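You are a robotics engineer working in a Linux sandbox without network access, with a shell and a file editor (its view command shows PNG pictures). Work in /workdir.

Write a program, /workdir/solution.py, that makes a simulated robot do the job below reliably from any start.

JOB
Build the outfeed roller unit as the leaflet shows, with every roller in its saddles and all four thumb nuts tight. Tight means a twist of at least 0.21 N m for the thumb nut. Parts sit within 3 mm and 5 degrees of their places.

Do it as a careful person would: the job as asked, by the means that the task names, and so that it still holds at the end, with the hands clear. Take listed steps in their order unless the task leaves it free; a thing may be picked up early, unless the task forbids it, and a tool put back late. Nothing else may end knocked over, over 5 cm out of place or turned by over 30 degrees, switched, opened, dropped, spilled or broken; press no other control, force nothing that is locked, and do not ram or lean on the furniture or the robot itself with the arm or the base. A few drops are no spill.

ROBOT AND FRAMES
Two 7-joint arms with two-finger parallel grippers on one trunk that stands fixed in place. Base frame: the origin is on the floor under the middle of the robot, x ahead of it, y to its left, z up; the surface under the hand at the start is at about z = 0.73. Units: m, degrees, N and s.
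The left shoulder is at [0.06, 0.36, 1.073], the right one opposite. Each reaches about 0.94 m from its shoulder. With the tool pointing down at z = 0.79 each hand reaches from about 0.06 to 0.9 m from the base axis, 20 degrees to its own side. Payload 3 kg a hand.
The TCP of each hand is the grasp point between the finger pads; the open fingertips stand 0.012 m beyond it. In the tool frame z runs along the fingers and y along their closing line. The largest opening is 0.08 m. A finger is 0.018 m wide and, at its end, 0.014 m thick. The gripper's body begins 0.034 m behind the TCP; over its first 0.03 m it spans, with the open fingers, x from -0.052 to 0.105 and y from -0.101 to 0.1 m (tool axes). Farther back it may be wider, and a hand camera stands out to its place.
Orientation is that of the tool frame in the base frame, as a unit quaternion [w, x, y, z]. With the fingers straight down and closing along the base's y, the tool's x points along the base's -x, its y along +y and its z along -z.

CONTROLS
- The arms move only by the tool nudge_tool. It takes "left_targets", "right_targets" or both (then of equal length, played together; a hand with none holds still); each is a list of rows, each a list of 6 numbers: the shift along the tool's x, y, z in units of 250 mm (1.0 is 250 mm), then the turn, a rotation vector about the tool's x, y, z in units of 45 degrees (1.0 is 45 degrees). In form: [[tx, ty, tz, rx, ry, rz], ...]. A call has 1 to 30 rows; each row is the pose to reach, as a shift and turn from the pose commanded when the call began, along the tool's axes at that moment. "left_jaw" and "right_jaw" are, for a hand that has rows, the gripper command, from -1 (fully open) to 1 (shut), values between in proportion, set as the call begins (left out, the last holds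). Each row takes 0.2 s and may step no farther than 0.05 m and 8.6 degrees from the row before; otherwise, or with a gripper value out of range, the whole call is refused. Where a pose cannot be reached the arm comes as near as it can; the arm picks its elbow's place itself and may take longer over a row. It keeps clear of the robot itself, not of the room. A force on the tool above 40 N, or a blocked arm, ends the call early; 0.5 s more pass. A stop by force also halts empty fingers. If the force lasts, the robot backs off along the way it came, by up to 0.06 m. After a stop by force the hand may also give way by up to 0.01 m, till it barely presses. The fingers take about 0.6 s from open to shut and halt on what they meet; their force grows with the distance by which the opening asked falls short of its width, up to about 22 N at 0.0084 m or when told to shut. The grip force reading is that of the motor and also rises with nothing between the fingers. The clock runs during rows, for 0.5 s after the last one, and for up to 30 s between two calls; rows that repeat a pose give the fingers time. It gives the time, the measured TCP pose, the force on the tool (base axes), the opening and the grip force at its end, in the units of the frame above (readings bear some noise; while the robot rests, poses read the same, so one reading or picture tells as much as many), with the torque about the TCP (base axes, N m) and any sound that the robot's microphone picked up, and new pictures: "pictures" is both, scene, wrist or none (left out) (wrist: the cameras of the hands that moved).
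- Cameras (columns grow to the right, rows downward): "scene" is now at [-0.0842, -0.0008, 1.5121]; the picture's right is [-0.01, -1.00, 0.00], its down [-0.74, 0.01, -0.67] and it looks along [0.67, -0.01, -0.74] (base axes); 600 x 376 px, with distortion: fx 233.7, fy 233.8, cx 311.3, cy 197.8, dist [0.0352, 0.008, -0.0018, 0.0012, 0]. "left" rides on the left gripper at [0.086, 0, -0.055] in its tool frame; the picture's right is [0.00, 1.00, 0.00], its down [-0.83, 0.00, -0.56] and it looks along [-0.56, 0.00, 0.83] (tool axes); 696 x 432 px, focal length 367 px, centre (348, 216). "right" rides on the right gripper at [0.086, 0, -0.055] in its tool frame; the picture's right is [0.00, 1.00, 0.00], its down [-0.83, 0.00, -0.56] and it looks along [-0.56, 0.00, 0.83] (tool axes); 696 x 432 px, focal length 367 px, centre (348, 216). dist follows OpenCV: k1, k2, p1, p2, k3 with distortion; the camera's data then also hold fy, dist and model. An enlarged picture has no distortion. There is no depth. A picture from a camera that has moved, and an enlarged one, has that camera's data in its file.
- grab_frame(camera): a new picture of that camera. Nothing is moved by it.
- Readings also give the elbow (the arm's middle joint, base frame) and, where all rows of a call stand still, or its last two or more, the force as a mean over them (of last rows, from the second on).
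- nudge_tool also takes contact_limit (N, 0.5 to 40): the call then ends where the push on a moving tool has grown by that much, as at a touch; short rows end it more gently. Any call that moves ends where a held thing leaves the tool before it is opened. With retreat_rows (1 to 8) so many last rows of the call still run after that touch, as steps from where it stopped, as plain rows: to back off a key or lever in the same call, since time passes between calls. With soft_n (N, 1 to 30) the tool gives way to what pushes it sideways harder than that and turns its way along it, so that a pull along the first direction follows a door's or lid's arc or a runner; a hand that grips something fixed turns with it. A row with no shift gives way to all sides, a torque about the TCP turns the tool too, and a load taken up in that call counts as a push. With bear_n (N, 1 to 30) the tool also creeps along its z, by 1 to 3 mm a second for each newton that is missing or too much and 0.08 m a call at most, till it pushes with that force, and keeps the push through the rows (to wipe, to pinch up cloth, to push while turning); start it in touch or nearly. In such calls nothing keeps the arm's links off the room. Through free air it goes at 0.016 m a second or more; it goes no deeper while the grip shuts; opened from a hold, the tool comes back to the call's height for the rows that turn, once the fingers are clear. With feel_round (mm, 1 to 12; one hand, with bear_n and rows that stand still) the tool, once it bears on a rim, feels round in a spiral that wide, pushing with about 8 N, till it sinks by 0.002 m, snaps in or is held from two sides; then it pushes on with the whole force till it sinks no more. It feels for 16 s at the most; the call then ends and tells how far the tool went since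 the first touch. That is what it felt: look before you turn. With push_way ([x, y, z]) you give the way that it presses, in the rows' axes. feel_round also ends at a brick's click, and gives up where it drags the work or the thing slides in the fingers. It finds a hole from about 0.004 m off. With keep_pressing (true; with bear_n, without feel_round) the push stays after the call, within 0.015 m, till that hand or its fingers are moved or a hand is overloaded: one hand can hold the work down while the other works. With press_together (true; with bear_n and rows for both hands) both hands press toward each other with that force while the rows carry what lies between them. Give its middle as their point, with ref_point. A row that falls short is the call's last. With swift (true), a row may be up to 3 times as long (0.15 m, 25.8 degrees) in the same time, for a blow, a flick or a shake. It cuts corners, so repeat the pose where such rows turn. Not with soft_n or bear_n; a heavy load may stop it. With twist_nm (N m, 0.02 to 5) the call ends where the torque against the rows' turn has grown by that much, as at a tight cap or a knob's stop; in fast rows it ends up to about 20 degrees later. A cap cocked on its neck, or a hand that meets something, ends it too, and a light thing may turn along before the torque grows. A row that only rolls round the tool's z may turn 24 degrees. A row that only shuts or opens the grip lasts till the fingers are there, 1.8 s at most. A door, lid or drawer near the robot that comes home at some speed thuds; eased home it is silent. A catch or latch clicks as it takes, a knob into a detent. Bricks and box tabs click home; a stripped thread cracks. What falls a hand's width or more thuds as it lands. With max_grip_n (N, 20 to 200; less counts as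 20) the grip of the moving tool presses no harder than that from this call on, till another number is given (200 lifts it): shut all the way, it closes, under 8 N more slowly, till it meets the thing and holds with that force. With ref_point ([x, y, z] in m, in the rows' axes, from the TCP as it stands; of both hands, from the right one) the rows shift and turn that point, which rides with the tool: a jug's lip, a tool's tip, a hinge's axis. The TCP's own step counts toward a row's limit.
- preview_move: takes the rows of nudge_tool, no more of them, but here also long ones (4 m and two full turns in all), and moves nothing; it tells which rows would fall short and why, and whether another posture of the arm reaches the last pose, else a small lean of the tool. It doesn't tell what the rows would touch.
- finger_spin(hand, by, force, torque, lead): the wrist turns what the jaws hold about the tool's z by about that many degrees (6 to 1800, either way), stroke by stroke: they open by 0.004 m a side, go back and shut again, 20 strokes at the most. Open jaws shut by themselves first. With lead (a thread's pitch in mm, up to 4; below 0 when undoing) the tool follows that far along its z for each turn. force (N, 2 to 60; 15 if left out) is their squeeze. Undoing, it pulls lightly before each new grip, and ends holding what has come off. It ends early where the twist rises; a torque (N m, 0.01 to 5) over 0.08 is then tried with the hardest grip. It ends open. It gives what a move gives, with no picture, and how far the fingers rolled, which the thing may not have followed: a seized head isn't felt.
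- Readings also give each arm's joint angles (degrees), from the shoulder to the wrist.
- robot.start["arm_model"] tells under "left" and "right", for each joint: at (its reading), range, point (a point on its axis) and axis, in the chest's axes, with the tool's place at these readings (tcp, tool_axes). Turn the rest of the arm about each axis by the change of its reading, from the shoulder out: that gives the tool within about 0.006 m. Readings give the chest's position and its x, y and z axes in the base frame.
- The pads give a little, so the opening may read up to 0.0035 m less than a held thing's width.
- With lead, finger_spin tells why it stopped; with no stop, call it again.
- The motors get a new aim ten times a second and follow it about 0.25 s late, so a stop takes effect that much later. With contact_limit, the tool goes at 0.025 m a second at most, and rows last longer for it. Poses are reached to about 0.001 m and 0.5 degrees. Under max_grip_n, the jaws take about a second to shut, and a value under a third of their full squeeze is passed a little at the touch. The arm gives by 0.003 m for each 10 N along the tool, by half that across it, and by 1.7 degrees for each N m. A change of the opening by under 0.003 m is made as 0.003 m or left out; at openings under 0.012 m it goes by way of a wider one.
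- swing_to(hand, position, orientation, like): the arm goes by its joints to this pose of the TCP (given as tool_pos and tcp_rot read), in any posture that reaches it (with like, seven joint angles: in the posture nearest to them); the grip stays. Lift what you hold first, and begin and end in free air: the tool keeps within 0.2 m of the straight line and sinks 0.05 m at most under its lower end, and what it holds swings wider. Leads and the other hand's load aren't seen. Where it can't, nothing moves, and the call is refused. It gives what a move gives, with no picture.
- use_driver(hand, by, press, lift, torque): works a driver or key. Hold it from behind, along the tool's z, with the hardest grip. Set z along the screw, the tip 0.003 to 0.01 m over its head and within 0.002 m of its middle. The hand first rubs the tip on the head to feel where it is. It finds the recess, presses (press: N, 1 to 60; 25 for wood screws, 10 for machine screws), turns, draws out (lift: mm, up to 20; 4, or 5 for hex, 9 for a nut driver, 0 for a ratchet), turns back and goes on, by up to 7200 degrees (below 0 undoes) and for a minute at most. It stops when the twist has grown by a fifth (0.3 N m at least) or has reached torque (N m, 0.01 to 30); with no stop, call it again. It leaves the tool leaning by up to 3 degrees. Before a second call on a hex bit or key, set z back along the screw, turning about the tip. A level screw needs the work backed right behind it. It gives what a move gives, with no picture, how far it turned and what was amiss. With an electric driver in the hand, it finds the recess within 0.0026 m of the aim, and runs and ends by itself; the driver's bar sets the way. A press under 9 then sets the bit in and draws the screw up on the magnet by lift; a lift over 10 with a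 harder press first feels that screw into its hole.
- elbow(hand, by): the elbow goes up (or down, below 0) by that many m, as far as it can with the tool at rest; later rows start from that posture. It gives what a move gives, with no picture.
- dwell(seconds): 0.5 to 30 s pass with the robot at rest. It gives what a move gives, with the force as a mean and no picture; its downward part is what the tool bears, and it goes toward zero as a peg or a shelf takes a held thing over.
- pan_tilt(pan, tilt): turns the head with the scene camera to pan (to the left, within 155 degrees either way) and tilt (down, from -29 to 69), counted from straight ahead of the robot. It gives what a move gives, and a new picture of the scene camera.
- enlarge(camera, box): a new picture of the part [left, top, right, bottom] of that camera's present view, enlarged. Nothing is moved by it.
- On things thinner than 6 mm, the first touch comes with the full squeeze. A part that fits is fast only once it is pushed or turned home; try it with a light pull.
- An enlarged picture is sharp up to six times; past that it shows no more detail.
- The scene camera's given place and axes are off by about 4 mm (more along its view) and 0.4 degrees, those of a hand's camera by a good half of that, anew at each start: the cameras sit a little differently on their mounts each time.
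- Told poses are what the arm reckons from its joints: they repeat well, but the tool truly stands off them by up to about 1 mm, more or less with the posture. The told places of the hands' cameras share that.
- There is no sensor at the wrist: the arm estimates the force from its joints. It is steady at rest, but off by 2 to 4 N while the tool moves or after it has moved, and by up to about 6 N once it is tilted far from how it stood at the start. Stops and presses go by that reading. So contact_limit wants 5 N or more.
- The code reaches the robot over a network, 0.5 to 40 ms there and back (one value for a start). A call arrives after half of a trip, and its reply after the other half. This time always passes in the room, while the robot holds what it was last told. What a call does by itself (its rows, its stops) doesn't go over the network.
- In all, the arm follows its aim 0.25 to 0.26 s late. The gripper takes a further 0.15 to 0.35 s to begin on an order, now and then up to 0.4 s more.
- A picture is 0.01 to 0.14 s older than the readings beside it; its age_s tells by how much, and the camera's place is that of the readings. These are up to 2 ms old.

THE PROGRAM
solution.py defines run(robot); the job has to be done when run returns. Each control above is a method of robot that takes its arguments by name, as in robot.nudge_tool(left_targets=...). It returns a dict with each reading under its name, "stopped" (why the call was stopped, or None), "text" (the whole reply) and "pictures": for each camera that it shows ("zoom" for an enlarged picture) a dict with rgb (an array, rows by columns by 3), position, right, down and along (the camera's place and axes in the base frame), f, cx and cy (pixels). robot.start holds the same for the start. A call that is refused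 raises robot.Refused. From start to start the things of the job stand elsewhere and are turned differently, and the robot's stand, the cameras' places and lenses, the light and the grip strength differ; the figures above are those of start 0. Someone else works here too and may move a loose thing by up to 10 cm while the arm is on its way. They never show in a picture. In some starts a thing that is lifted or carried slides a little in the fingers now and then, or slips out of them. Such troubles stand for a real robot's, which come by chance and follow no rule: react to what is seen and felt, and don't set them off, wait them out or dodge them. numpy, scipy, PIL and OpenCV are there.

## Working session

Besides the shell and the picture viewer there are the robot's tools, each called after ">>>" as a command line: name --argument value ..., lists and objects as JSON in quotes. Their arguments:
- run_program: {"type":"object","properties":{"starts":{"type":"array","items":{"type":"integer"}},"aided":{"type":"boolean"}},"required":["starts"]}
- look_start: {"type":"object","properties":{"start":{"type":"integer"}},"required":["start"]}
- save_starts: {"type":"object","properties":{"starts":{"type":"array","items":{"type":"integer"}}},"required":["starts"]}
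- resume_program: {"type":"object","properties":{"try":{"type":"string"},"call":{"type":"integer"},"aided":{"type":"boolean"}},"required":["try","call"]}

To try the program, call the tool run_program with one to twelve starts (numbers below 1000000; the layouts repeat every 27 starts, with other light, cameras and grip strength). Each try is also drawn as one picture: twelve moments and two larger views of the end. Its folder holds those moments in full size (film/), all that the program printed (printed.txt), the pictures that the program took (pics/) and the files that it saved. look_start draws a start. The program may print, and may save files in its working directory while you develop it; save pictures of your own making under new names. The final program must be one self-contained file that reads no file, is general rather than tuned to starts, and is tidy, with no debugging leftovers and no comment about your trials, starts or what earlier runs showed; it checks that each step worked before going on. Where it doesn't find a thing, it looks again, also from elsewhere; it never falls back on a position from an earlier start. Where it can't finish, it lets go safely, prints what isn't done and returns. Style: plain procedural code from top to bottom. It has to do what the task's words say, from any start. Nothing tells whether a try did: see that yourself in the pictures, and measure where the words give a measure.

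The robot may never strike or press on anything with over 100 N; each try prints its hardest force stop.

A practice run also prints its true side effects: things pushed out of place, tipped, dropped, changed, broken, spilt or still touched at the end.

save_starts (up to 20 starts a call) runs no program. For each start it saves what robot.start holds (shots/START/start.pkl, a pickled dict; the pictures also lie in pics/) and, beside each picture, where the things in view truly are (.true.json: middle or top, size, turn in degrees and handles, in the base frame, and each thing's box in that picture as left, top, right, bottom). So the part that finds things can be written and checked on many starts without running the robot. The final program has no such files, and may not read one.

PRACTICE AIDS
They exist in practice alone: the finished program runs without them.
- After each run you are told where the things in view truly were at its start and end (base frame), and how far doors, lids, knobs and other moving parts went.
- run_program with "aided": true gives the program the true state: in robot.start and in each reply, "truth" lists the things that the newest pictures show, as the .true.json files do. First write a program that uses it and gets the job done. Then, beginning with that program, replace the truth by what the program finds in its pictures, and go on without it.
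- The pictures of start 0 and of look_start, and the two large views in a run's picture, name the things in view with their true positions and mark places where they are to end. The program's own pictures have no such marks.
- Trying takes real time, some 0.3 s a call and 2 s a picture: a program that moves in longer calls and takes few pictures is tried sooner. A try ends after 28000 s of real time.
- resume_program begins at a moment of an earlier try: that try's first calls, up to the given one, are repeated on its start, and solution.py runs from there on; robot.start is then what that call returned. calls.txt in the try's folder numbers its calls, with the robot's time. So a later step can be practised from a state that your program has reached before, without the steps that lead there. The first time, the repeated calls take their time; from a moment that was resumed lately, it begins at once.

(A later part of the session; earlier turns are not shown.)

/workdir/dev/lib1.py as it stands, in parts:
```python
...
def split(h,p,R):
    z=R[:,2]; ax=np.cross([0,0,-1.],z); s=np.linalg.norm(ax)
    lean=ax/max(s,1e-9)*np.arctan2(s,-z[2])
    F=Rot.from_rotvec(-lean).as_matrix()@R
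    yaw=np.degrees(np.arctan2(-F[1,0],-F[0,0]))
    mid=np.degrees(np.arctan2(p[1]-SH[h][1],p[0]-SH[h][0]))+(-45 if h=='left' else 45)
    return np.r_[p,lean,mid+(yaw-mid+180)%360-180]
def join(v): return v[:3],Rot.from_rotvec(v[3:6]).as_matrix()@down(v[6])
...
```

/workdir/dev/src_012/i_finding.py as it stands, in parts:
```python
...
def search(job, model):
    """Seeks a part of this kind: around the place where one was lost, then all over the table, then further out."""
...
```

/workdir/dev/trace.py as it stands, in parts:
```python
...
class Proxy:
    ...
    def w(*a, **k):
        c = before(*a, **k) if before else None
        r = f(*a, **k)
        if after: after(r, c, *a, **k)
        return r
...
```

>>> run_program --starts '[1,2,3,8]' --aided true

```text
start 1: the program ran to its end; ended at 2825 s after 1376 calls; force stops 0; side effects: none; picture: runs/015_start1/film.png
truly, at the start (base frame, m): side rail middle [0.431, 0.06, 0.756], turned -90.0 degrees; keeper strip middle [0.56, -0.252, 0.753], turned 0.0 degrees; side rail middle [0.705, 0.06, 0.756], turned -90.0 degrees; keeper strip middle [0.56, -0.307, 0.753], turned 0.0 degrees; nylon saddle middle [0.433, -0.116, 0.75], turned 122.0 degrees; nylon saddle middle [0.357, -0.138, 0.738], turned 133.0 degrees; nylon saddle middle [0.735, -0.242, 0.75], turned -149.0 degrees; nylon saddle middle [0.351, -0.015, 0.742], turned 92.0 degrees; nylon saddle middle [0.425, -0.19, 0.75], turned -13.0 degrees; nylon saddle middle [0.599, -0.212, 0.75], turned 87.0 degrees; nylon saddle middle [0.571, -0.133, 0.75], turned -93.0 degrees; nylon saddle middle [0.767, 0.058, 0.738], turned 73.0 degrees; steel roller middle [0.435, 0.341, 0.759], turned 0.0 degrees; steel roller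 middle [0.505, 0.341, 0.759], turned 0.0 degrees; steel roller middle [0.575, 0.341, 0.759], turned 0.0 degrees; steel roller middle [0.708, 0.331, 0.757], turned 24.0 degrees
truly, at the end (base frame, m): side rail middle [0.64, 0.06, 0.774], turned -90.0 degrees; keeper strip middle [0.639, 0.06, 0.795], turned 90.0 degrees; side rail middle [0.493, 0.06, 0.774], turned -90.0 degrees; keeper strip middle [0.492, 0.061, 0.795], turned 90.0 degrees; nylon saddle middle [0.493, 0.091, 0.78], turned 90.0 degrees; nylon saddle middle [0.493, 0.153, 0.78], turned -90.0 degrees; nylon saddle middle [0.492, -0.033, 0.78], turned 90.0 degrees; nylon saddle middle [0.492, 0.029, 0.78], turned 90.0 degrees; steel roller middle [0.566, 0.091, 0.785], turned 90.0 degrees; steel roller middle [0.566, 0.028, 0.785], turned 90.0 degrees; steel roller middle [0.566, 0.153, 0.785], turned 90.0 degrees; steel roller middle [0.566, -0.032, 0.785], turned -90.0 degrees; thumb nut middle [0.639, -0.068, 0.807], turned -65.0 degrees; thumb nut middle [0.492, 0.188, 0.807], turned -95.0 degrees; thumb nut middle [0.491, -0.068, 0.807], turned -177.0 degrees; thumb nut middle [0.64, 0.188, 0.807], turned -113.0 degrees

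start 2: the program ran to its end; ended at 2586 s after 1336 calls; force stops 0; side effects: none; picture: runs/015_start2/film.png
truly, at the start (base frame, m): side rail middle [0.581, 0.06, 0.756], turned -90.0 degrees; keeper strip middle [0.71, -0.252, 0.753], turned 0.0 degrees; side rail middle [0.855, 0.06, 0.756], turned -90.0 degrees; keeper strip middle [0.71, -0.307, 0.753], turned 0.0 degrees; nylon saddle middle [0.517, 0.103, 0.745], turned 23.0 degrees; nylon saddle middle [0.521, -0.296, 0.746], turned 135.0 degrees; nylon saddle middle [0.888, -0.229, 0.75], turned 128.0 degrees; nylon saddle middle [0.536, 0.003, 0.75], turned -112.0 degrees; nylon saddle middle [0.518, -0.111, 0.745], turned 0.0 degrees; nylon saddle middle [0.675, -0.158, 0.75], turned -172.0 degrees; nylon saddle middle [0.501, -0.047, 0.738], turned -100.0 degrees; nylon saddle middle [0.913, -0.178, 0.738], turned 72.0 degrees; steel roller middle [0.585, 0.341, 0.759], turned 0.0 degrees; steel roller middle [0.655, 0.341, 0.759], turned 0.0 degrees; steel roller middle [0.725, 0.341, 0.759], turned 0.0 degrees; steel roller middle [0.83, 0.326, 0.757], turned -169.0 degrees
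truly, at the end (base frame, m): side rail middle [0.643, 0.061, 0.774], turned -90.0 degrees; keeper strip middle [0.644, 0.061, 0.795], turned 90.0 degrees; side rail middle [0.791, 0.06, 0.774], turned 90.0 degrees; keeper strip middle [0.791, 0.061, 0.795], turned 90.0 degrees; nylon saddle middle [0.644, -0.032, 0.78], turned 90.0 degrees; nylon saddle middle [0.792, 0.03, 0.78], turned -90.0 degrees; nylon saddle middle [0.792, -0.032, 0.78], turned 90.0 degrees; steel roller middle [0.717, 0.03, 0.785], turned -90.0 degrees; steel roller middle [0.718, 0.153, 0.785], turned 90.0 degrees; steel roller middle [0.718, -0.032, 0.785], turned 90.0 degrees; steel roller middle [0.717, 0.092, 0.785], turned -90.0 degrees; thumb nut middle [0.791, -0.067, 0.807], turned -60.0 degrees; thumb nut middle [0.643, -0.067, 0.807], turned -79.0 degrees; thumb nut middle [0.643, 0.189, 0.807], turned -177.0 degrees; thumb nut middle [0.791, 0.189, 0.807], turned 131.0 degrees

start 3: the program ran to its end; ended at 2573 s after 1142 calls; force stops 0; side effects: none; picture: runs/015_start3/film.png
truly, at the start (base frame, m): side rail middle [0.581, -0.09, 0.756], turned -90.0 degrees; keeper strip middle [0.71, -0.402, 0.753], turned 0.0 degrees; side rail middle [0.923, -0.181, 0.743], turned 90.0 degrees; keeper strip middle [0.71, -0.457, 0.753], turned 0.0 degrees; nylon saddle middle [0.507, -0.236, 0.738], turned -87.0 degrees; nylon saddle middle [0.512, -0.383, 0.738], turned -136.0 degrees; nylon saddle middle [0.666, -0.29, 0.75], turned 7.0 degrees; nylon saddle middle [0.609, -0.271, 0.75], turned 7.0 degrees; nylon saddle middle [0.607, -0.509, 0.741], turned 163.0 degrees; nylon saddle middle [0.811, -0.514, 0.738], turned -175.0 degrees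; nylon saddle middle [0.505, -0.099, 0.738], turned -89.0 degrees; nylon saddle middle [0.545, -0.329, 0.75], turned -132.0 degrees; steel roller middle [0.585, 0.191, 0.759], turned 0.0 degrees; steel roller middle [0.655, 0.191, 0.759], turned 0.0 degrees; steel roller middle [0.725, 0.191, 0.759], turned 0.0 degrees; steel roller middle [0.868, 0.169, 0.757], turned -162.0 degrees
truly, at the end (base frame, m): side rail middle [0.639, -0.092, 0.774], turned -89.0 degrees; keeper strip middle [0.787, -0.091, 0.795], turned 91.0 degrees; side rail middle [0.787, -0.091, 0.774], turned 91.0 degrees; keeper strip middle [0.639, -0.091, 0.795], turned 91.0 degrees; nylon saddle middle [0.639, -0.061, 0.78], turned 91.0 degrees; nylon saddle middle [0.786, 0.002, 0.78], turned 91.0 degrees; nylon saddle middle [0.641, -0.185, 0.78], turned 91.0 degrees; nylon saddle middle [0.787, -0.06, 0.78], turned 90.0 degrees; nylon saddle middle [0.638, 0.0, 0.78], turned -89.0 degrees; nylon saddle middle [0.639, -0.123, 0.78], turned 90.0 degrees; steel roller middle [0.715, -0.185, 0.785], turned -89.0 degrees; steel roller middle [0.713, -0.061, 0.785], turned 91.0 degrees; steel roller middle [0.713, 0.001, 0.785], turned 90.0 degrees; steel roller middle [0.713, -0.123, 0.785], turned -89.0 degrees; thumb nut middle [0.786, 0.038, 0.807], turned -160.0 degrees; thumb nut middle [0.638, 0.036, 0.807], turned 19.0 degrees

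start 8: the program ran to its end; ended at 1783 s after 832 calls; force stops 0; side effects: none; picture: runs/015_start8/film.png
truly, at the start (base frame, m): side rail middle [0.481, -0.04, 0.756], turned -90.0 degrees; keeper strip middle [0.61, -0.352, 0.753], turned 0.0 degrees; side rail middle [0.755, -0.04, 0.756], turned -90.0 degrees; keeper strip middle [0.61, -0.407, 0.753], turned 0.0 degrees; nylon saddle middle [0.415, -0.244, 0.741], turned -75.0 degrees; nylon saddle middle [0.504, -0.269, 0.75], turned 160.0 degrees; nylon saddle middle [0.464, -0.218, 0.75], turned -119.0 degrees; nylon saddle middle [0.617, -0.303, 0.75], turned -159.0 degrees; nylon saddle middle [0.674, -0.463, 0.742], turned 82.0 degrees; nylon saddle middle [0.433, -0.001, 0.75], turned 101.0 degrees; nylon saddle middle [0.708, -0.224, 0.75], turned -179.0 degrees; nylon saddle middle [0.659, -0.224, 0.75], turned -61.0 degrees; steel roller middle [0.485, 0.241, 0.759], turned 0.0 degrees; steel roller middle [0.555, 0.241, 0.759], turned 0.0 degrees; steel roller middle [0.625, 0.241, 0.759], turned 0.0 degrees; steel roller middle [0.695, 0.241, 0.759], turned 0.0 degrees
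truly, at the end (base frame, m): side rail middle [0.692, -0.041, 0.774], turned -90.0 degrees; keeper strip middle [0.544, -0.039, 0.795], turned 90.0 degrees; side rail middle [0.544, -0.039, 0.774], turned -90.0 degrees; keeper strip middle [0.692, -0.041, 0.795], turned 90.0 degrees; nylon saddle middle [0.692, -0.134, 0.78], turned -90.0 degrees; nylon saddle middle [0.693, -0.01, 0.78], turned -90.0 degrees; nylon saddle middle [0.693, 0.051, 0.78], turned -90.0 degrees; nylon saddle middle [0.545, -0.009, 0.78], turned -90.0 degrees; nylon saddle middle [0.545, 0.053, 0.78], turned -90.0 degrees; nylon saddle middle [0.544, -0.132, 0.78], turned 90.0 degrees; nylon saddle middle [0.692, -0.072, 0.78], turned 90.0 degrees; nylon saddle middle [0.544, -0.071, 0.78], turned 89.0 degrees; steel roller middle [0.618, -0.133, 0.785], turned -91.0 degrees; steel roller middle [0.619, -0.071, 0.785], turned -91.0 degrees; steel roller middle [0.619, -0.009, 0.785], turned 89.0 degrees; steel roller middle [0.619, 0.052, 0.785], turned 89.0 degrees
```

```bash
cd /workdir; cat > dev/brief.py <<'E'
import sys,re
for run in sys.argv[1:]:
    out=[];cur=None
    for l in open(f'/workdir/runs/{run}/printed.txt'):
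        l=l.rstrip()
        if not l: continue
        m=re.match(r'\[(\d+) c(\d+) p(\d+)\] +(.*)',l)
        if not m: out.append('\n'+l[:200]); continue
        t,c,p,s=m.groups()
        if s.startswith('=='):
            k=re.match(r'== (.*) try (\d+) at \[(.*?)\] up \[(.*?)\]',s); u=[float(x) for x in k[4].split()]
            out.append('\nc%s %s%s (%s)%s'%(c,k[1].split()[-1][:3],'#'+k[2] if k[2]!='0' else '',','.join(k[3].split()),'' if u[2]>.9 else ' u%.1f'%u[2]))
        elif s.startswith('grip None'): out.append(' NOGRIP')
        elif s.startswith('grip'): k=s.split(); out.append(' %s %s %s l%s'%(k[1][0],k[2],k[3],k[5]))
        elif s.startswith('found False'): out.append(' LOST:p'+p)
        elif s.startswith('found True seat') and 'None' not in s: out.append(' S'+s.split()[3])
        elif s.startswith('take None'): out.append(' notake:p'+p)
        elif s.startswith('load False'): out.append(' load!%s:p%s'%(s.split()[2],p))
        elif s.startswith('unit False'): out.append(' unit!:p'+p)
        elif s.startswith('insert False'): out.append(' noins:p'+p)
        elif s.startswith('set_down'): out.append(' down')
        elif s.startswith('search'): out.append(' searched')
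        elif s.startswith('added'): out.append(' +%s%s'%(s.split(' [')[0].split()[-1][:3],'?' if 'terr -' in s else ''))
        elif s.startswith('spin'): out.append(' sp%s'%s.split()[1].split('.')[0])
        elif s.startswith('move') and ' False' in s:
            e=[float(x) for x in re.search(r'err \[(.*?)\]',s)[1].split()]
            if max(map(abs,e))>3: out.append(' e(%d,%d,%d)'%tuple(map(round,e)))
        elif s.startswith('STOP') and 'changed by as much' not in s and 'finger_spin' not in s: out.append(' STOP['+s[5:70]+']')
        elif s.startswith('SOUND'): out.append(' '+s[:60])
        elif s.startswith('swing'): out.append(' sw')
        elif s.startswith('survey'): out.append('\n'+re.sub(r"[',()]",'',s)[:170])
        elif s.startswith('END'): out.append('\n'+s)
    txt=''.join(out).split('\n'); res=[]; n=0
    for l in txt:
        if re.fullmatch(r'c\d+ \w+ \([-\d,]+\)( sw)*( [lr] c[\d.]+ w[\d+]+ l\d+)( sw)*( S\d| sp\d+| sw)+',l): n+=1; continue
        res.append(l)
    print('##',run,'(%d plain)'%n,'\n'.join(res))
E
python3 dev/brief.py 015_start1 015_start8
```

```text
## 015_start1 (13 plain) 
survey True [sid [74 72] sad [65 72 76 70 75 73 69 74] rol [73 66 70 60] kee [80 77] thu [72 69 73 66] bas [76] mat [78] rol [74] sti [89] lea [66]]
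c117 sad (350,-14,742) u0.0 e(0,-5,26) e(-4,480,-223) e(-4,480,-223) sw e(1,-7,29) r c17.3 w16+25 l30 e(-3,479,-231) e(-3,479,-231) sw e(3,-20,46) e(0,465,-216) e(0,465,-216) sw e(1,-14,40) notake:p79
c146 sad#1 (350,-15,742) u0.0 e(-1,471,-233) e(-1,471,-233) sw e(1,-49,20) e(-17,484,-206) e(-17,484,-206) sw e(2,-16,31) e(-1,470,-231) e(-1,470,-231) sw e(1,-17,35) r c17.5 w16+25 l30 e(-2,469,-206) e(-2,469,-206) sw e(-1,0,8) notake:p81
c182 sad (765,57,737) u0.0 e(-4,485,-229) e(-4,485,-229) sw l c27.3 w24+25 l10 noins:p84 down
c226 sad (355,-137,737) u0.0 l c17.6 w24+11 l45 noins:p97 down
c313 sad (598,-212,749) r c6.3 w16+11 l1 e(1,0,10) S6
c339 sad#1 (578,46,766) u-0.0 l c18.2 w24+25 l33 noins:p136 e(1,0,4) down
c361 sad#1 (521,-152,750) r c4.6 w16+25 l1 e(0,1,11) S5
c388 sad#2 (351,-16,741) u-0.0 r c17.9 w16+25 l39 e(-8,484,-198) e(-8,484,-198) sw e(4,-312,185) e(4,-309,185) notake:p150
c407 sad#3 (350,-15,741) u-0.0 e(3,-50,20) e(-15,484,-187) e(-15,484,-187) sw e(-1,-39,17) e(-20,494,-206) e(-20,494,-206) sw e(1,-2,12) e(-3,484,-248) e(-3,484,-248) sw e(2,-4,26) r c17.7 w16+25 l31 e(-2,481,-234) e(-2,481,-234) sw noins:p153 e(-156,171,29) e(-156,171,29) e(-155,170,49) e(0,0,-20) e(-6,484,-217) e(-6,484,-217) sw e(2,-15,7) e(-4,470,-177) e(-4,470,-177) sw e(1,-6,3) e(-5,479,-193) e(-5,479,-193) sw down
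c475 sad#2 (555,4,768) l c5.0 w16+25 l0 noins:p158 down
c494 sad#3 (554,25,768) r c4.6 w16+25 l1 S0 +sad searched
c531 sad (348,-18,741) u-0.0 r c17.1 w16+25 l31 e(-7,481,-180) e(-7,481,-180) sw noins:p177 e(-175,118,44) e(-175,118,44) e(-175,118,65) e(0,0,-20) e(-3,481,-207) e(-3,481,-207) sw e(-4,477,-184) e(-4,477,-184) sw down
c572 sad#1 (349,-5,819) u-0.1 notake:p181
c578 sad#2 (343,-9,830) u0.0 notake:p183
c582 sad#3 (357,-10,819) u-0.5 r c22.3 w16+25 l26 notake:p185 +sad searched
c605 sad (350,-17,741) u0.0 e(1,-5,23) e(-5,479,-212) e(-5,479,-211) sw e(1,-4,23) r c17.5 w16+25 l30 e(-4,480,-223) e(-4,480,-223) sw e(-1,0,24) e(-1,0,-16) notake:p193
c629 sad#1 (351,-17,741) u-0.0 e(-3,483,-245) e(-4,483,-244) sw e(3,-53,19) e(-14,478,-184) e(-14,478,-184) sw e(4,-49,18) e(-13,483,-209) e(-13,483,-209) sw e(2,-12,34) e(0,472,-229) e(0,472,-229) sw e(2,-10,31) r c17.7 w16+25 l30 e(1,474,-233) e(1,474,-233) sw e(-2,-9,33) e(-1,474,-199) e(-1,475,-199) sw e(2,-13,40) notake:p195
c673 sad#2 (351,-17,741) u-0.0 e(3,471,-229) e(3,471,-229) sw e(3,-41,17) e(-17,491,-202) e(-17,491,-202) sw e(2,-40,16) e(-18,492,-205) e(-18,492,-205) sw r c17.9 w16+25 l30 e(-4,483,-220) e(-4,483,-220) sw noins:p198 e(-149,120,28) e(-149,120,28) e(-149,120,50) e(-5,482,-196) e(-5,482,-195) sw e(1,-10,4) e(-4,473,-169) e(-4,473,-170) sw e(-5,483,-184) e(-5,483,-184) sw down
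c737 sad#3 (364,-12,807) u-0.5 notake:p202 +sad searched
c754 sad (352,-17,741) u0.0 e(4,-15,33) e(3,468,-230) e(3,468,-230) sw e(4,-16,34) r c17.8 w16+25 l31 e(3,466,-228) e(3,466,-228) sw e(1,-9,38) e(3,474,-231) e(3,474,-231) sw e(0,-10,37) notake:p210
c783 sad#1 (353,-18,741) u-0.0 e(2,472,-210) e(2,472,-210) sw e(3,-38,17) e(-15,492,-205) e(-15,492,-205) sw e(1,-36,17) e(-17,494,-196) e(-17,493,-195) sw r c17.2 w16+25 l30 e(-1,484,-230) e(-1,484,-230) sw e(-1,0,18) e(-1,0,-22) notake:p212
c815 sad#2 (352,-17,741) u0.0 e(-2,481,-236) e(-2,481,-236) sw e(2,-37,15) e(-17,493,-208) e(-17,493,-208) sw e(2,-40,16) e(-17,491,-206) e(-17,491,-206) sw r c17.6 w16+25 l30 e(-1,482,-262) e(-2,482,-251) sw noins:p215 e(-160,157,34) e(-160,157,34) e(-160,157,55) e(0,0,-40) e(-1,483,-236) e(-1,483,-236) sw e(-1,-11,2) e(-1,472,-181) e(-2,472,-181) sw down
c876 sad#3 (355,-7,821) u-0.4 l c23.9 w24+25 l30 notake:p219 +sad searched
c905 sad (353,-18,742) u0.0 r c13.9 w16+25 l13 noins:p227 down
c922 sad#1 (419,-28,750) u0.0 l c15.8 w16+25 l45 noins:p232 down
c942 sad#2 (548,-129,750) l c5.0 w16+25 l0 S1
c1094 nut (644,-205,746) r c2.6 w29+25 l4 noins:p295 down
c1152 nut (709,-133,745) r c2.6 w29+25 l1 sp1180 e(126,381,-88) e(126,379,-88) sw S1 sp983 S1
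c1192 nut (749,-197,740) u0.8 r c10.5 w29+25 l15 noins:p320 down
c1212 nut#1 (433,-98,746) l c2.8 w29+25 l1 sp1040 e(109,-239,-76) e(107,-239,-75) sw
c1243 nut#1 (563,-193,746) l c2.5 w29+25 l1 e(0,0,13) e(0,0,13) e(0,0,12) e(0,0,12) e(0,0,12) e(1,0,12) noins:p346 down
c1292 nut#2 (492,188,809) S3 notake:p350
c1296 nut#2 (421,150,747) l c10.3 w29+25 l6 noins:p353 down
c1313 nut#3 (429,-127,746) l c3.3 w29+25 l1 sp1030 S2 sp1140 S2 sp289 S2 sp1123 S3
The roller unit is built and its thumb nuts are tight.
END real 1826
## 015_start8 (12 plain) 
survey True [sid [62 70] sad [65 66 68 65 64 71 61] rol [63 65 66 60] kee [71 70] thu [62 69 63 62] bas [62] mat [74] rol [74] sti [89] lea [67]]
c115 sad (674,-463,741) u0.0 r c28.8 w22+25 l6 notake:p75
c146 sad (504,-268,749) r c2.9 w24+25 l7 e(0,0,9) S4
c193 sad (617,-303,750) r c2.6 w24+25 l1 e(0,0,9) S5
c261 sad#1 (673,-461,751) u-0.1 notake:p129
c265 sad#2 (682,-454,768) u-0.8 r c29.2 w24+25 l31 notake:p131
c275 sad#3 (679,-450,774) u-0.9 notake:p133 +sad searched
c291 sad (583,-474,742) u0.0 r c15.4 w16+25 l31 noins:p142 down
c308 sad#1 (530,-245,750) r c5.6 w16+25 l1 e(0,0,10) e(0,1,10) S7 +sad searched
c513 str (610,-406,752) r c2.2 w22+25 l0 e(1,0,6) S0
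c542 str (610,-351,753) r c2.3 w22+25 l1 e(0,0,5) e(0,0,4) e(0,0,4) S1
c616 nut (541,-457,736) r c3.0 w29+17 l1 sp1100 e(170,287,-86) e(170,286,-86) sw S1 sp1020 e(169,287,-86) e(169,285,-86) sw S1 sp329 S1
c668 nut (802,-297,738) r c10.2 w29+25 l2 noins:p299 down
c685 nut (805,-216,739) r c10.2 w29+25 l3 noins:p304 down
c705 nut#1 (487,-250,747) r c2.5 w29+25 l2 sp1150 S0 sp1010 S0 sp11 S0
c747 nut#1 (505,223,747) r c3.0 w29+25 l6 noins:p321 down
c765 nut#2 (526,235,746) r c3.5 w29+25 l2 noins:p326 down
c783 nut#3 (503,230,746) l c2.8 w29+25 l2 sp1050 S2 sp1140 S2 sp266 S2
The roller unit is built and its thumb nuts are tight.
END real 1437
```

```bash
cd /workdir; python3 dev/brief.py 015_start2 015_start3 | sed -E 's/( e\([-0-9,]+\)){2,} sw/ STUCK/g'
```

```text
## 015_start2 (9 plain) 
survey True [sid [65 63] sad [64 62 62 66 63 58 53 53] rol [66 62 64 61] kee [72 69] thu [59 58 57 56] bas [64] mat [74] rol [76] sti [85] lea [69]]
c76 rai (579,60,756) r c2.1 w26+25 l8 e(0,0,41) S1
c103 rai (853,60,755) l c10.0 w32+25 l15 noins:p74 down
c126 rai#1 (584,-6,756) l c4.4 w26+17 l0 S0
c147 sad (500,-47,738) u0.0 sw r c16.7 w24+25 l33 sw noins:p87 sw down
c180 sad (519,-296,747) u0.9 r c6.9 w24+25 l25 S2
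c225 sad (517,-111,744) u0.9 l c5.2 w24+17 l29 S5
c273 sad (516,102,744) u0.9 l c5.4 w16+25 l8 e(0,-1,9) S1
c302 sad (534,3,750) l c5.0 w16+25 l1 e(0,0,11) e(0,0,10) S6
c333 sad (911,-176,736) u-0.0 r c39.0 w24+25 l32 e(0,0,3) notake:p145
c343 sad#1 (909,-177,737) u-0.3 r c39.6 w24+17 l30 noins:p148 down
c366 sad#1 (616,-162,748) r c5.7 w16+25 l1 e(1,1,11) e(0,1,11) S7
c397 sad#2 (574,75,746) u0.0 r c15.7 w24+25 l45 noins:p165 down
c418 sad#3 (608,-139,749) r c7.3 w16+25 l15 e(1,-1,10) e(1,0,11) e(1,-1,9) noins:p178 down +sad searched
c474 sad (704,-26,767) r c6.8 w16+25 l15 load!w15.3:p192 load!w15.3:p194 load!w15.3:p196 noins:p199 down
c517 sad#1 (704,-28,767) r c7.1 w16+25 l15 load!w15.0:p207 load!w15.0:p209 load!w15.0:p211 load!w15.0:p213 load!w15.0:p215 load!w15.0:p217 noins:p217 down
c569 sad#2 (580,-12,750) r c7.4 w16+25 l23 load!w15.3:p225 e(1,0,10) noins:p228 down
c605 sad#3 (715,-22,767) r c7.8 w16+25 l7 load!w15.0:p236 noins:p239 down +sad searched
c658 sad (706,-37,767) r c6.5 w16+25 l16 load!w15.3:p253 load!w15.3:p255 load!w15.3:p257 e(0,-1,4) load!w15.3:p259 e(0,0,5) load!w15.3:p261 e(2,0,11) load!w15.3:p263 noins:p263 down
c716 sad#1 (705,-20,766) r c8.1 w16+25 l8 S0
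c828 str (708,-251,752) r c2.3 w22+25 l3
c851 str (709,-306,752) r c4.9 w22+25 l3 noins:p316 down
c868 str#1 (643,60,796) S1 notake:p320
c873 str#1 (577,-173,744) NOGRIP notake:p320
c873 str#2 (577,-173,744) NOGRIP notake:p320
c873 str#3 (577,-173,744) NOGRIP notake:p320 +str searched
c892 str (577,-171,743) NOGRIP notake:p329
c897 str#1 (577,-172,742) NOGRIP notake:p331
c903 str#2 (577,-173,745) NOGRIP notake:p331
c903 str#3 (577,-173,745) NOGRIP notake:p331 +str searched
c916 str (577,-172,742) NOGRIP notake:p338
c921 str#1 (577,-171,742) NOGRIP notake:p340
c926 str#2 (577,-173,744) NOGRIP notake:p340
c926 str#3 (577,-173,744) NOGRIP notake:p340 +str searched
c941 str (577,-172,743) l c5.2 w22+25 l8 STOP[nudge_tool stopped in row 2 (left hand): the held thing left the ] load!w0.0:p349 noins:p349 down +str searched
c984 nut (905,-279,741) u0.1 r c31.8 w29+25 l24 noins:p366 +nut LOST:p368 down
c1007 nut (850,-125,745) r c12.8 w29+25 l14 noins:p371 down
c1027 nut (773,-180,746) r c2.5 w29+25 l4 noins:p376 down
c1044 nut (832,-188,746) r c4.5 w29+25 l4 noins:p381 down
c1109 nut#1 (590,-183,745) l c2.5 w29+25 l1 noins:p400 down
c1131 nut#1 (584,42,746) l c3.4 w29+25 l1 sp1040 S3 sp1140 S3 sp442 S3
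c1180 nut#1 (574,-22,746) l c9.8 w29+25 l6 noins:p417 down
c1199 nut#2 (567,209,746) l c2.6 w29+25 l2 sp980 S2 sp1120 S2 sp541 S2
c1244 nut#2 (581,-43,745) l c10.6 w29+25 l16 noins:p434 down
c1265 nut#3 (617,-142,745) r c4.4 w29+25 l3 noins:p439 down +nut searched
The roller unit is built and its thumb nuts are tight.
END real 1906
## 015_start3 (12 plain) 
survey True [sid [65 62] sad [73 81 68 63 76 68 78 70] rol [65 63 65 64] kee [70 71] thu [72 70 74 68] bas [74] mat [80] rol [70] sti [90] lea [63]]
c98 rai (922,-182,738) u0.0 r c35.3 w32+25 l39 notake:p71
c107 rai#1 (923,-182,742) u0.0 r c36.4 w32+25 l38 noins:p74 down
c127 rai#2 (596,-66,754) u-0.3 sw l c17.4 w32+25 l36 sw noins:p79 e(0,-1,4) down
c155 rai#3 (565,-84,757) r c2.5 w26+25 l7 S0
c177 sad (503,-99,738) u0.0 sw l c14.2 w24+25 l41 sw e(-1,0,10) S3
c219 sad (505,-237,737) u0.0 l c13.1 w24+25 l41 sw S5
c249 sad (510,-384,736) u0.0 sw r c19.2 w24+17 l30 sw e(0,1,4) notake:p109
c266 sad#1 (511,-383,737) u0.0 r c19.5 w24+17 l30 sw e(0,0,5) notake:p111
c281 sad (810,-515,735) u-0.0 r c22.7 w24+25 l17 noins:p114 down
c386 sad#1 (570,-168,745) u-0.0 l c16.0 w24+25 l32 noins:p151 down
c407 sad#2 (512,-383,737) u-0.0 r c20.6 w24+25 l30 sw e(-1,1,4) notake:p155
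c423 sad#3 (512,-383,737) u-0.0 r c19.5 w24+25 l30 e(1,1,5) notake:p157
c436 sad#2 (582,11,749) r c4.8 w16+25 l1 e(0,0,9) S7 +sad searched
c477 sad (511,-383,737) u0.0 r c18.5 w24+25 l30 sw e(0,1,5) notake:p175
c492 sad#1 (511,-382,738) u0.0 sw r c19.4 w24+25 l30 e(0,1,3) notake:p177
c507 sad#2 (511,-382,738) u0.0 sw r c19.2 w24+25 l30 e(-1,0,5) notake:p179
c522 sad#3 (511,-383,738) u0.0 sw r c18.1 w24+25 l30 e(-1,0,4) notake:p181 +sad searched
c553 sad (511,-383,736) u0.0 r c19.0 w24+25 l29 notake:p189
c568 sad#1 (511,-382,738) u0.0 sw r c20.0 w24+25 l30 noins:p192 down
c596 sad#2 (700,-81,766) l c8.8 w16+25 l15 load!w15.5:p200 load!w15.5:p202 load!w15.5:p204 e(0,-1,10) e(0,1,18) e(-1,2,19) noins:p208 e(0,0,7) down
c650 sad#3 (701,1,768) l c9.7 w24+25 l9 noins:p213 down +sad searched
c687 sad (729,10,768) r c7.8 w16+25 l21 noins:p224 down
c706 sad#1 (712,-27,767) r c9.4 w16+25 l15 S6
c846 str (709,-402,751) r c2.7 w22+25 l8 e(1,0,16) S0
c875 nut (686,-349,744) r c2.6 w29+25 l2 notake:p286
c969 nut (906,-424,734) r c13.2 w29+25 l21 noins:p313 down
c987 nut#1 (686,-349,745) LOST:p317 notake:p317
c993 nut#1 (597,168,746) r c2.5 w29+25 l2 sp1010 S1 sp1020 S1 sp341 S1 +nut searched
c1054 nut (674,-408,745) r c9.4 w29+25 l2 noins:p338 down
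c1071 nut#1 (574,-6,745) r c10.3 w29+25 l5 noins:p343 down
c1089 nut#2 (575,39,746) l c8.4 w29+25 l1 sp1050
c1114 nut#3 (787,37,811) S2 notake:p355 sp1120 S2 sp940
Not done: 1 x thumb nut not in place
END real 1709
```

```bash
cd /workdir && wc -l src/*.py && cat src/a_*.py src/b_*.py src/c_*.py
```

```text
   74 src/a_geometry.py
   76 src/b_shapes.py
   93 src/c_parts.py
  159 src/d_edges.py
  166 src/e_search.py
  100 src/f_motion.py
  134 src/g_room.py
  104 src/h_looking.py
  191 src/i_finding.py
  134 src/j_planning.py
  189 src/k_handling.py
   79 src/l_job.py
 1499 total
import itertools

import cv2
import numpy as np
from scipy.spatial.transform import Rotation

MM = 0.001
X, Y, Z = np.eye(3)


class Record:
    """A few named values."""

    def __init__(self, **values):
        vars(self).update(values)


# ---------------------------------------------------------------- poses (4 x 4 matrices)

def unit(vector):
    return vector / np.maximum(np.linalg.norm(vector, axis=-1, keepdims=True), 1e-12)


def rotation_by(vector):
    angle, cross = np.linalg.norm(vector, axis=-1)[..., None, None], np.cross(np.eye(3), unit(vector)[..., None, :])
    return np.eye(3) + np.sin(angle) * cross + (1 - np.cos(angle)) * cross @ cross


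def turn(axis, degrees):
    return rotation_by(np.multiply.outer(np.radians(degrees), axis))


def arc(cosine):
    return np.degrees(np.arccos(np.clip(cosine, -1, 1)))


def angle_of(rotation):
    return arc((np.trace(rotation, axis1=-2, axis2=-1) - 1) / 2)


def frame(place=(0, 0, 0), rotation=np.eye(3)):
    place, rotation = np.asarray(place, float), np.asarray(rotation)
    pose = np.zeros(np.broadcast_shapes(place.shape[:-1], rotation.shape[:-2]) + (4, 4))
    pose[..., :3, :3], pose[..., :3, 3], pose[..., 3, 3] = rotation, place, 1
    return pose


def inverse(pose):
    back = np.swapaxes(pose[..., :3, :3], -1, -2)
    return frame(-(back @ pose[..., :3, 3:])[..., 0], back)


def apply(pose, points):
    return points @ np.swapaxes(pose[..., :3, :3], -1, -2) + pose[..., None, :3, 3]


def shifted(pose, shift):
    return frame(shift) @ pose


def raised(pose, height):
    return shifted(pose, np.multiply.outer(height, Z))


def distance(first, second):
    return np.linalg.norm(first[..., :3, 3] - second[..., :3, 3], axis=-1)


def levelled(pose):
    return frame(pose[:3, 3], turn(Z, np.degrees(np.arctan2(pose[1, 0], pose[0, 0]))))


def grid(*axes):
    return np.array(list(itertools.product(*axes)), float)


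# ---------------------------------------------------------------- shapes (given in mm)

def block(xs, ys, zs):
    """A convex solid: its corners, and its faces as normals and offsets."""
    low, high = np.sort([xs, ys, zs]).T * MM
    return Record(corners=grid(xs, ys, zs) * MM, normals=np.r_[np.eye(3), -np.eye(3)], offsets=np.r_[high, -low],
                  radius=None)


def spokes(axis, count):
    return turn(axis, np.arange(count) * 360 / count) @ np.roll(axis, 1)


def rod(start, end, diameter):
    """A cylinder along a coordinate axis, as a convex solid."""
    start, end, radius = np.multiply(start, MM), np.multiply(end, MM), diameter / 2 * MM
    axis = unit(end - start)
    out = spokes(axis, 16)
    return Record(corners=np.r_[start + radius * out, end + radius * out], normals=np.r_[out, [axis, -axis]],
                  offsets=np.r_[out @ start + 0.98 * radius, axis @ end, -axis @ start],
                  radius=radius, start=start, end=end, axis=axis)


def loop(corners):
    return list(zip(corners, np.roll(corners, -1, axis=0)))


def ring(middle, axis, diameter, count=16):
    return loop(middle + spokes(axis, count) * diameter / 2 / np.cos(np.pi / count))


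def rectangle(x, z, length, width):
    return loop(np.array([(-1, -1, 0), (1, -1, 0), (1, 1, 0), (-1, 1, 0)]) * (length / 2, width / 2, 0) + (x, 0, z))


def prism(half_profile, width):
    """The edges of a shape with a mirrored (x, z) profile, drawn out along y."""
    profile = half_profile + [(-x, z) for x, z in half_profile[::-1]]
    near, far = (np.array([(x, y, z) for x, z in profile]) for y in (-width / 2, width / 2))
    return loop(near) + loop(far) + list(zip(near, far))


def shape(name, solids, edges, spacing, **more):
    """Solids hide things and collide; the edges, as points with directions, are what pictures show."""
    points, tangents = [], []
    for start, end in np.array(edges, float):
        count = max(1, round(np.linalg.norm(end - start) / spacing))
        points += [(start + (end - start) * (i + 0.5) / count) * MM for i in range(count)]
        tangents += [unit(end - start)] * count
    corners = np.concatenate([solid.corners for solid in solids])
    return Record(name=name, solids=solids, points=np.array(points), tangents=np.array(tangents), corners=corners,
                  spacing=spacing * MM, size=np.ptp(corners, axis=0), **more)


def moved_solid(solid, pose):
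    normals = solid.normals @ pose[:3, :3].T
    moved = Record(corners=apply(pose, solid.corners), normals=normals, offsets=solid.offsets + normals @ pose[:3, 3],
                   radius=solid.radius)
    if solid.radius:
        moved.start, moved.end = apply(pose, np.array([solid.start, solid.end]))
        moved.axis = pose[:3, :3] @ solid.axis
    return moved


def compound(members):
    """One shape made of several, each given with its pose."""
    return Record(solids=[moved_solid(solid, pose) for model, pose in members for solid in model.solids],
                  points=np.concatenate([apply(pose, model.points) for model, pose in members]),
                  tangents=np.concatenate([model.tangents @ pose[:3, :3].T for model, pose in members]),
                  spacing=5 * MM, size=members[0][0].size)


def inside(model, points, margin=0):
    return np.any([np.all(points @ solid.normals.T <= solid.offsets + margin, axis=-1) for solid in model.solids], axis=0)


# ---------------------------------------------------------------- the things (mm; x along each, z up as built)
# outline, tint, rests and doubt serve the search: the rough shape from above, the weights of the logarithms of red,
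# green and blue that pick a thing out, the ways it may lie, and how far off a first guess may be. seats are the
# places in the base's frame, and entry is how far over its seat a part begins to fit. holds tell where the fingers
# may take a part: the middle, the way across, the width, and how far beyond the TCP that middle may lie.

def turns(axis, angles):
    return turn(axis, np.array(angles, float))


def combined(*sets):
    """Every product of one matrix from each set."""
    result = sets[0]
    for more in sets[1:]:
        result = (result[:, None] @ more[None]).reshape((-1,) + more.shape[1:])
    return result


def bars(name, apart, length, height):
    """Two wooden bars side by side, on which parts lie ready."""
    tops = [edge for x in (-apart / 2, apart / 2) for edge in rectangle(x, height / 2, 12, length)]
    solids = [block((x - 6, x + 6), (-length / 2, length / 2), (-height / 2, height / 2)) for x in (-apart / 2, apart / 2)]
    return shape(name, solids, tops, 4)


STUDS = grid((-128, 128), (-74, 74))
POCKETS = (-93, -31, 31, 93)
HALF_TURNS = turns(Z, (0, 180))
TILTS = np.r_[[np.eye(3)], turns(X, (-28, 28)), turns(Y, (-28, 28))]

BASE = shape(
    "base", [block((-148, 148), (-90, 90), (-18, 0))] + [rod((x, y, 0), (x, y, 49), 7.7) for x, y in STUDS],
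    prism([(148, -17.2), (148, -0.8)], 180) + [edge for x, y in STUDS for edge in ring((x, y, 50.6), Z, 6.1, 8)], 7,
    count=1, outline=rectangle(0, 0, 296, 180), tint=(0, 0, 0), rests=turns(Z, (0, -1, 1)), doubt=(5, 5, 10))

RAIL = shape(
    "side rail",
    [block((-144, 144), (-13, 13), (-17, 4.3))] + [block((s * 112, s * 144), (-13, 13), (-17, 17)) for s in (-1, 1)],
    prism([(143.7, -16.7), (143.7, 16.7), (112.2, 16.7), (112.2, 4.6)], 25.8)
    + [edge for x in POCKETS for edge in rectangle(x, 4, 25, 17)]
    + [edge for x, z in grid((-128, 128), (-16.7, 16.7)) for edge in ring((x, 0, z), Z, 9, 8)], 4,
    count=2, outline=rectangle(0, 7, 288, 25), tint=(5, -10, 5), doubt=(15, 7.5, 12.5),
    rests=combined(turns(Z, (0, -1, 1)), turns(X, (0, 90, 180, 270))),
    symmetries=HALF_TURNS, seats=frame(grid((0,), (-74, 74), (17,)) * MM), entry=51 * MM,
    holds=[((0, 0, -6), Y, 26, 8), ((0, 0, -6.3), Z, 21.3, 8), ((0, 0, -6.3), -Z, 21.3, 8)])
END_HOLDS = [((128, y, z), way, 32, 12.5) for y in (-8, 0, 8) for z in (10, 14) for way in (X, -X)]

SADDLE = shape(
    "saddle", [block((-12, 12), (-8, 8), (-11, 0))] + [block((s * 5.6, s * 12), (-8, 8), (-11, 11)) for s in (-1, 1)],
    prism([(11.9, -10.7), (11.9, 10.7), (5.6, 10.7), (5.6, -0.2)], 15.85), 2.5,
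    count=8, outline=None, tint=(-0.6, 0, 1.6), doubt=(5, 5, 10),
    rests=combined(turns(Z, range(0, 360, 15)), TILTS, np.r_[turns(X, (0, 90, 180)), turns(Y, (90,))]),
    symmetries=HALF_TURNS, seats=frame(grid(POCKETS, (-74, 74), (23,)) * MM), entry=10 * MM,
    holds=[((0, 0, 0), across, width, 15) for across, width in ((Y, 16), (X, 24), (Z, 22), (-Z, 22))])

ROLLER = shape(
    "roller", [rod((-55, 0, 0), (55, 0, 0), 36.2)] + [rod((s * 60, 0, 0), (s * 81.5, 0, 0), 9.85) for s in (-1, 1)],
    [edge for s in (-1, 1) for edge in ring((s * 56.1, 0, 0), X, 34.3, 20) + ring((s * 81.6, 0, 0), X, 9.5, 8)], 5,
    count=4, outline=rectangle(0, 0, 112, 37) + [((s * 62, y, 0), (s * 82, y, 0)) for s, y in grid((-1, 1), (-5, 5))],
    tint=(0, 0, 0), doubt=(10, 5, 10), rests=combined(turns(Z, (0, -2, 2)), turns(Y, (0, -7, 7))),
    symmetries=combined(HALF_TURNS, turns(X, range(-42, 43, 6))),
    seats=frame(grid(POCKETS, (0,), (28,)) * MM, turn(Z, 90)), entry=11 * MM, holds=[((0, 0, 0), Y, 36, 6)])

KEEPER = shape(
    "keeper strip", [block((-144, 144), (-11, 11), (-4, 4))],
    prism([(143.7, -3.7), (143.7, 3.7)], 21.9) + [edge for x in (-128, 128) for edge in ring((x, 0, 3.7), Z, 9.5, 10)], 4,
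    count=2, outline=rectangle(0, 3, 288, 23), tint=(-4, 4, 0), doubt=(10, 5, 10),
    rests=combined(turns(Z, (0, -1, 1)), turns(Y, (0, -2, 2))),
    symmetries=HALF_TURNS, seats=frame(grid((0,), (-74, 74), (38,)) * MM), entry=17 * MM, holds=[((-62, 0, 0), Y, 22, 10)])

NUT = shape(
    "thumb nut", [rod((0, 0, -1.6), (0, 0, 7), 29.3), rod((0, 0, -7.5), (0, 0, -2), 16)],
    ring((0, 0, 7.5), Z, 28.3, 24) + ring((0, 0, -2.1), Z, 29, 24) + ring((0, 0, -7.5), Z, 16, 14)
    + ring((0, 0, 7.5), Z, 7.8, 10) + ring((0, 0, -7.5), Z, 7.8, 10), 3,
    count=4, outline=None, tint=(0.5, 0.5, -1), doubt=(5, 5, 10),
    rests=np.r_[turns(X, (0, 180)), combined(turns(Z, range(0, 360, 30)), turns(X, (18, 36, 90, 155)))],
    symmetries=turns(Z, range(0, 360, 10)), seats=frame(np.c_[STUDS, [49.5] * 4] * MM), entry=8.5 * MM,
    holds=[((0, 0, 0), Y, 29, 10)])

PARTS = (RAIL, SADDLE, ROLLER, KEEPER, NUT)

RACK, STICKS = bars("roller rack", 145, 258, 21), bars("sticks", 180, 100, 10)
MAT = shape("mat", [block((-400, 400), (-180, 180), (-9, 0))], rectangle(0, 0, 800, 360), 12)
LEAFLET = shape("leaflet", [block((-215, 215), (-150, 150), (-6, 0))], rectangle(0, 0, 420, 297), 12)

FINGERS = shape("open fingers", [block((-20, 20), (-100, 100), (-120, -110))], [
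    np.add(edge, 40 * Y) * (1, side, 1) for side in (-1, 1) for edge in (
        ((6.5, 1, 11.38), (6.5, 8, 11.38)), ((-8.9, 0.5, -5.58), (-8.9, 7.5, -5.58)),
        ((8.76, 0.5, -5.58), (8.76, 7.5, -5.58)), ((-8.75, 0, -6), (-8.75, 0, 0)), ((-8.75, 0, 5), (-8.75, 0, 8)),
        ((5, 0, 11.9), (2, 0, 11.9)), ((-2, 0, 11.9), (-5, 0, 11.9)), ((8.75, 9.48, -5.5), (8.75, 9.48, 7)),
        ((7, 8.4, -5.58), (-7, 8.4, -5.58)))], 1)
```

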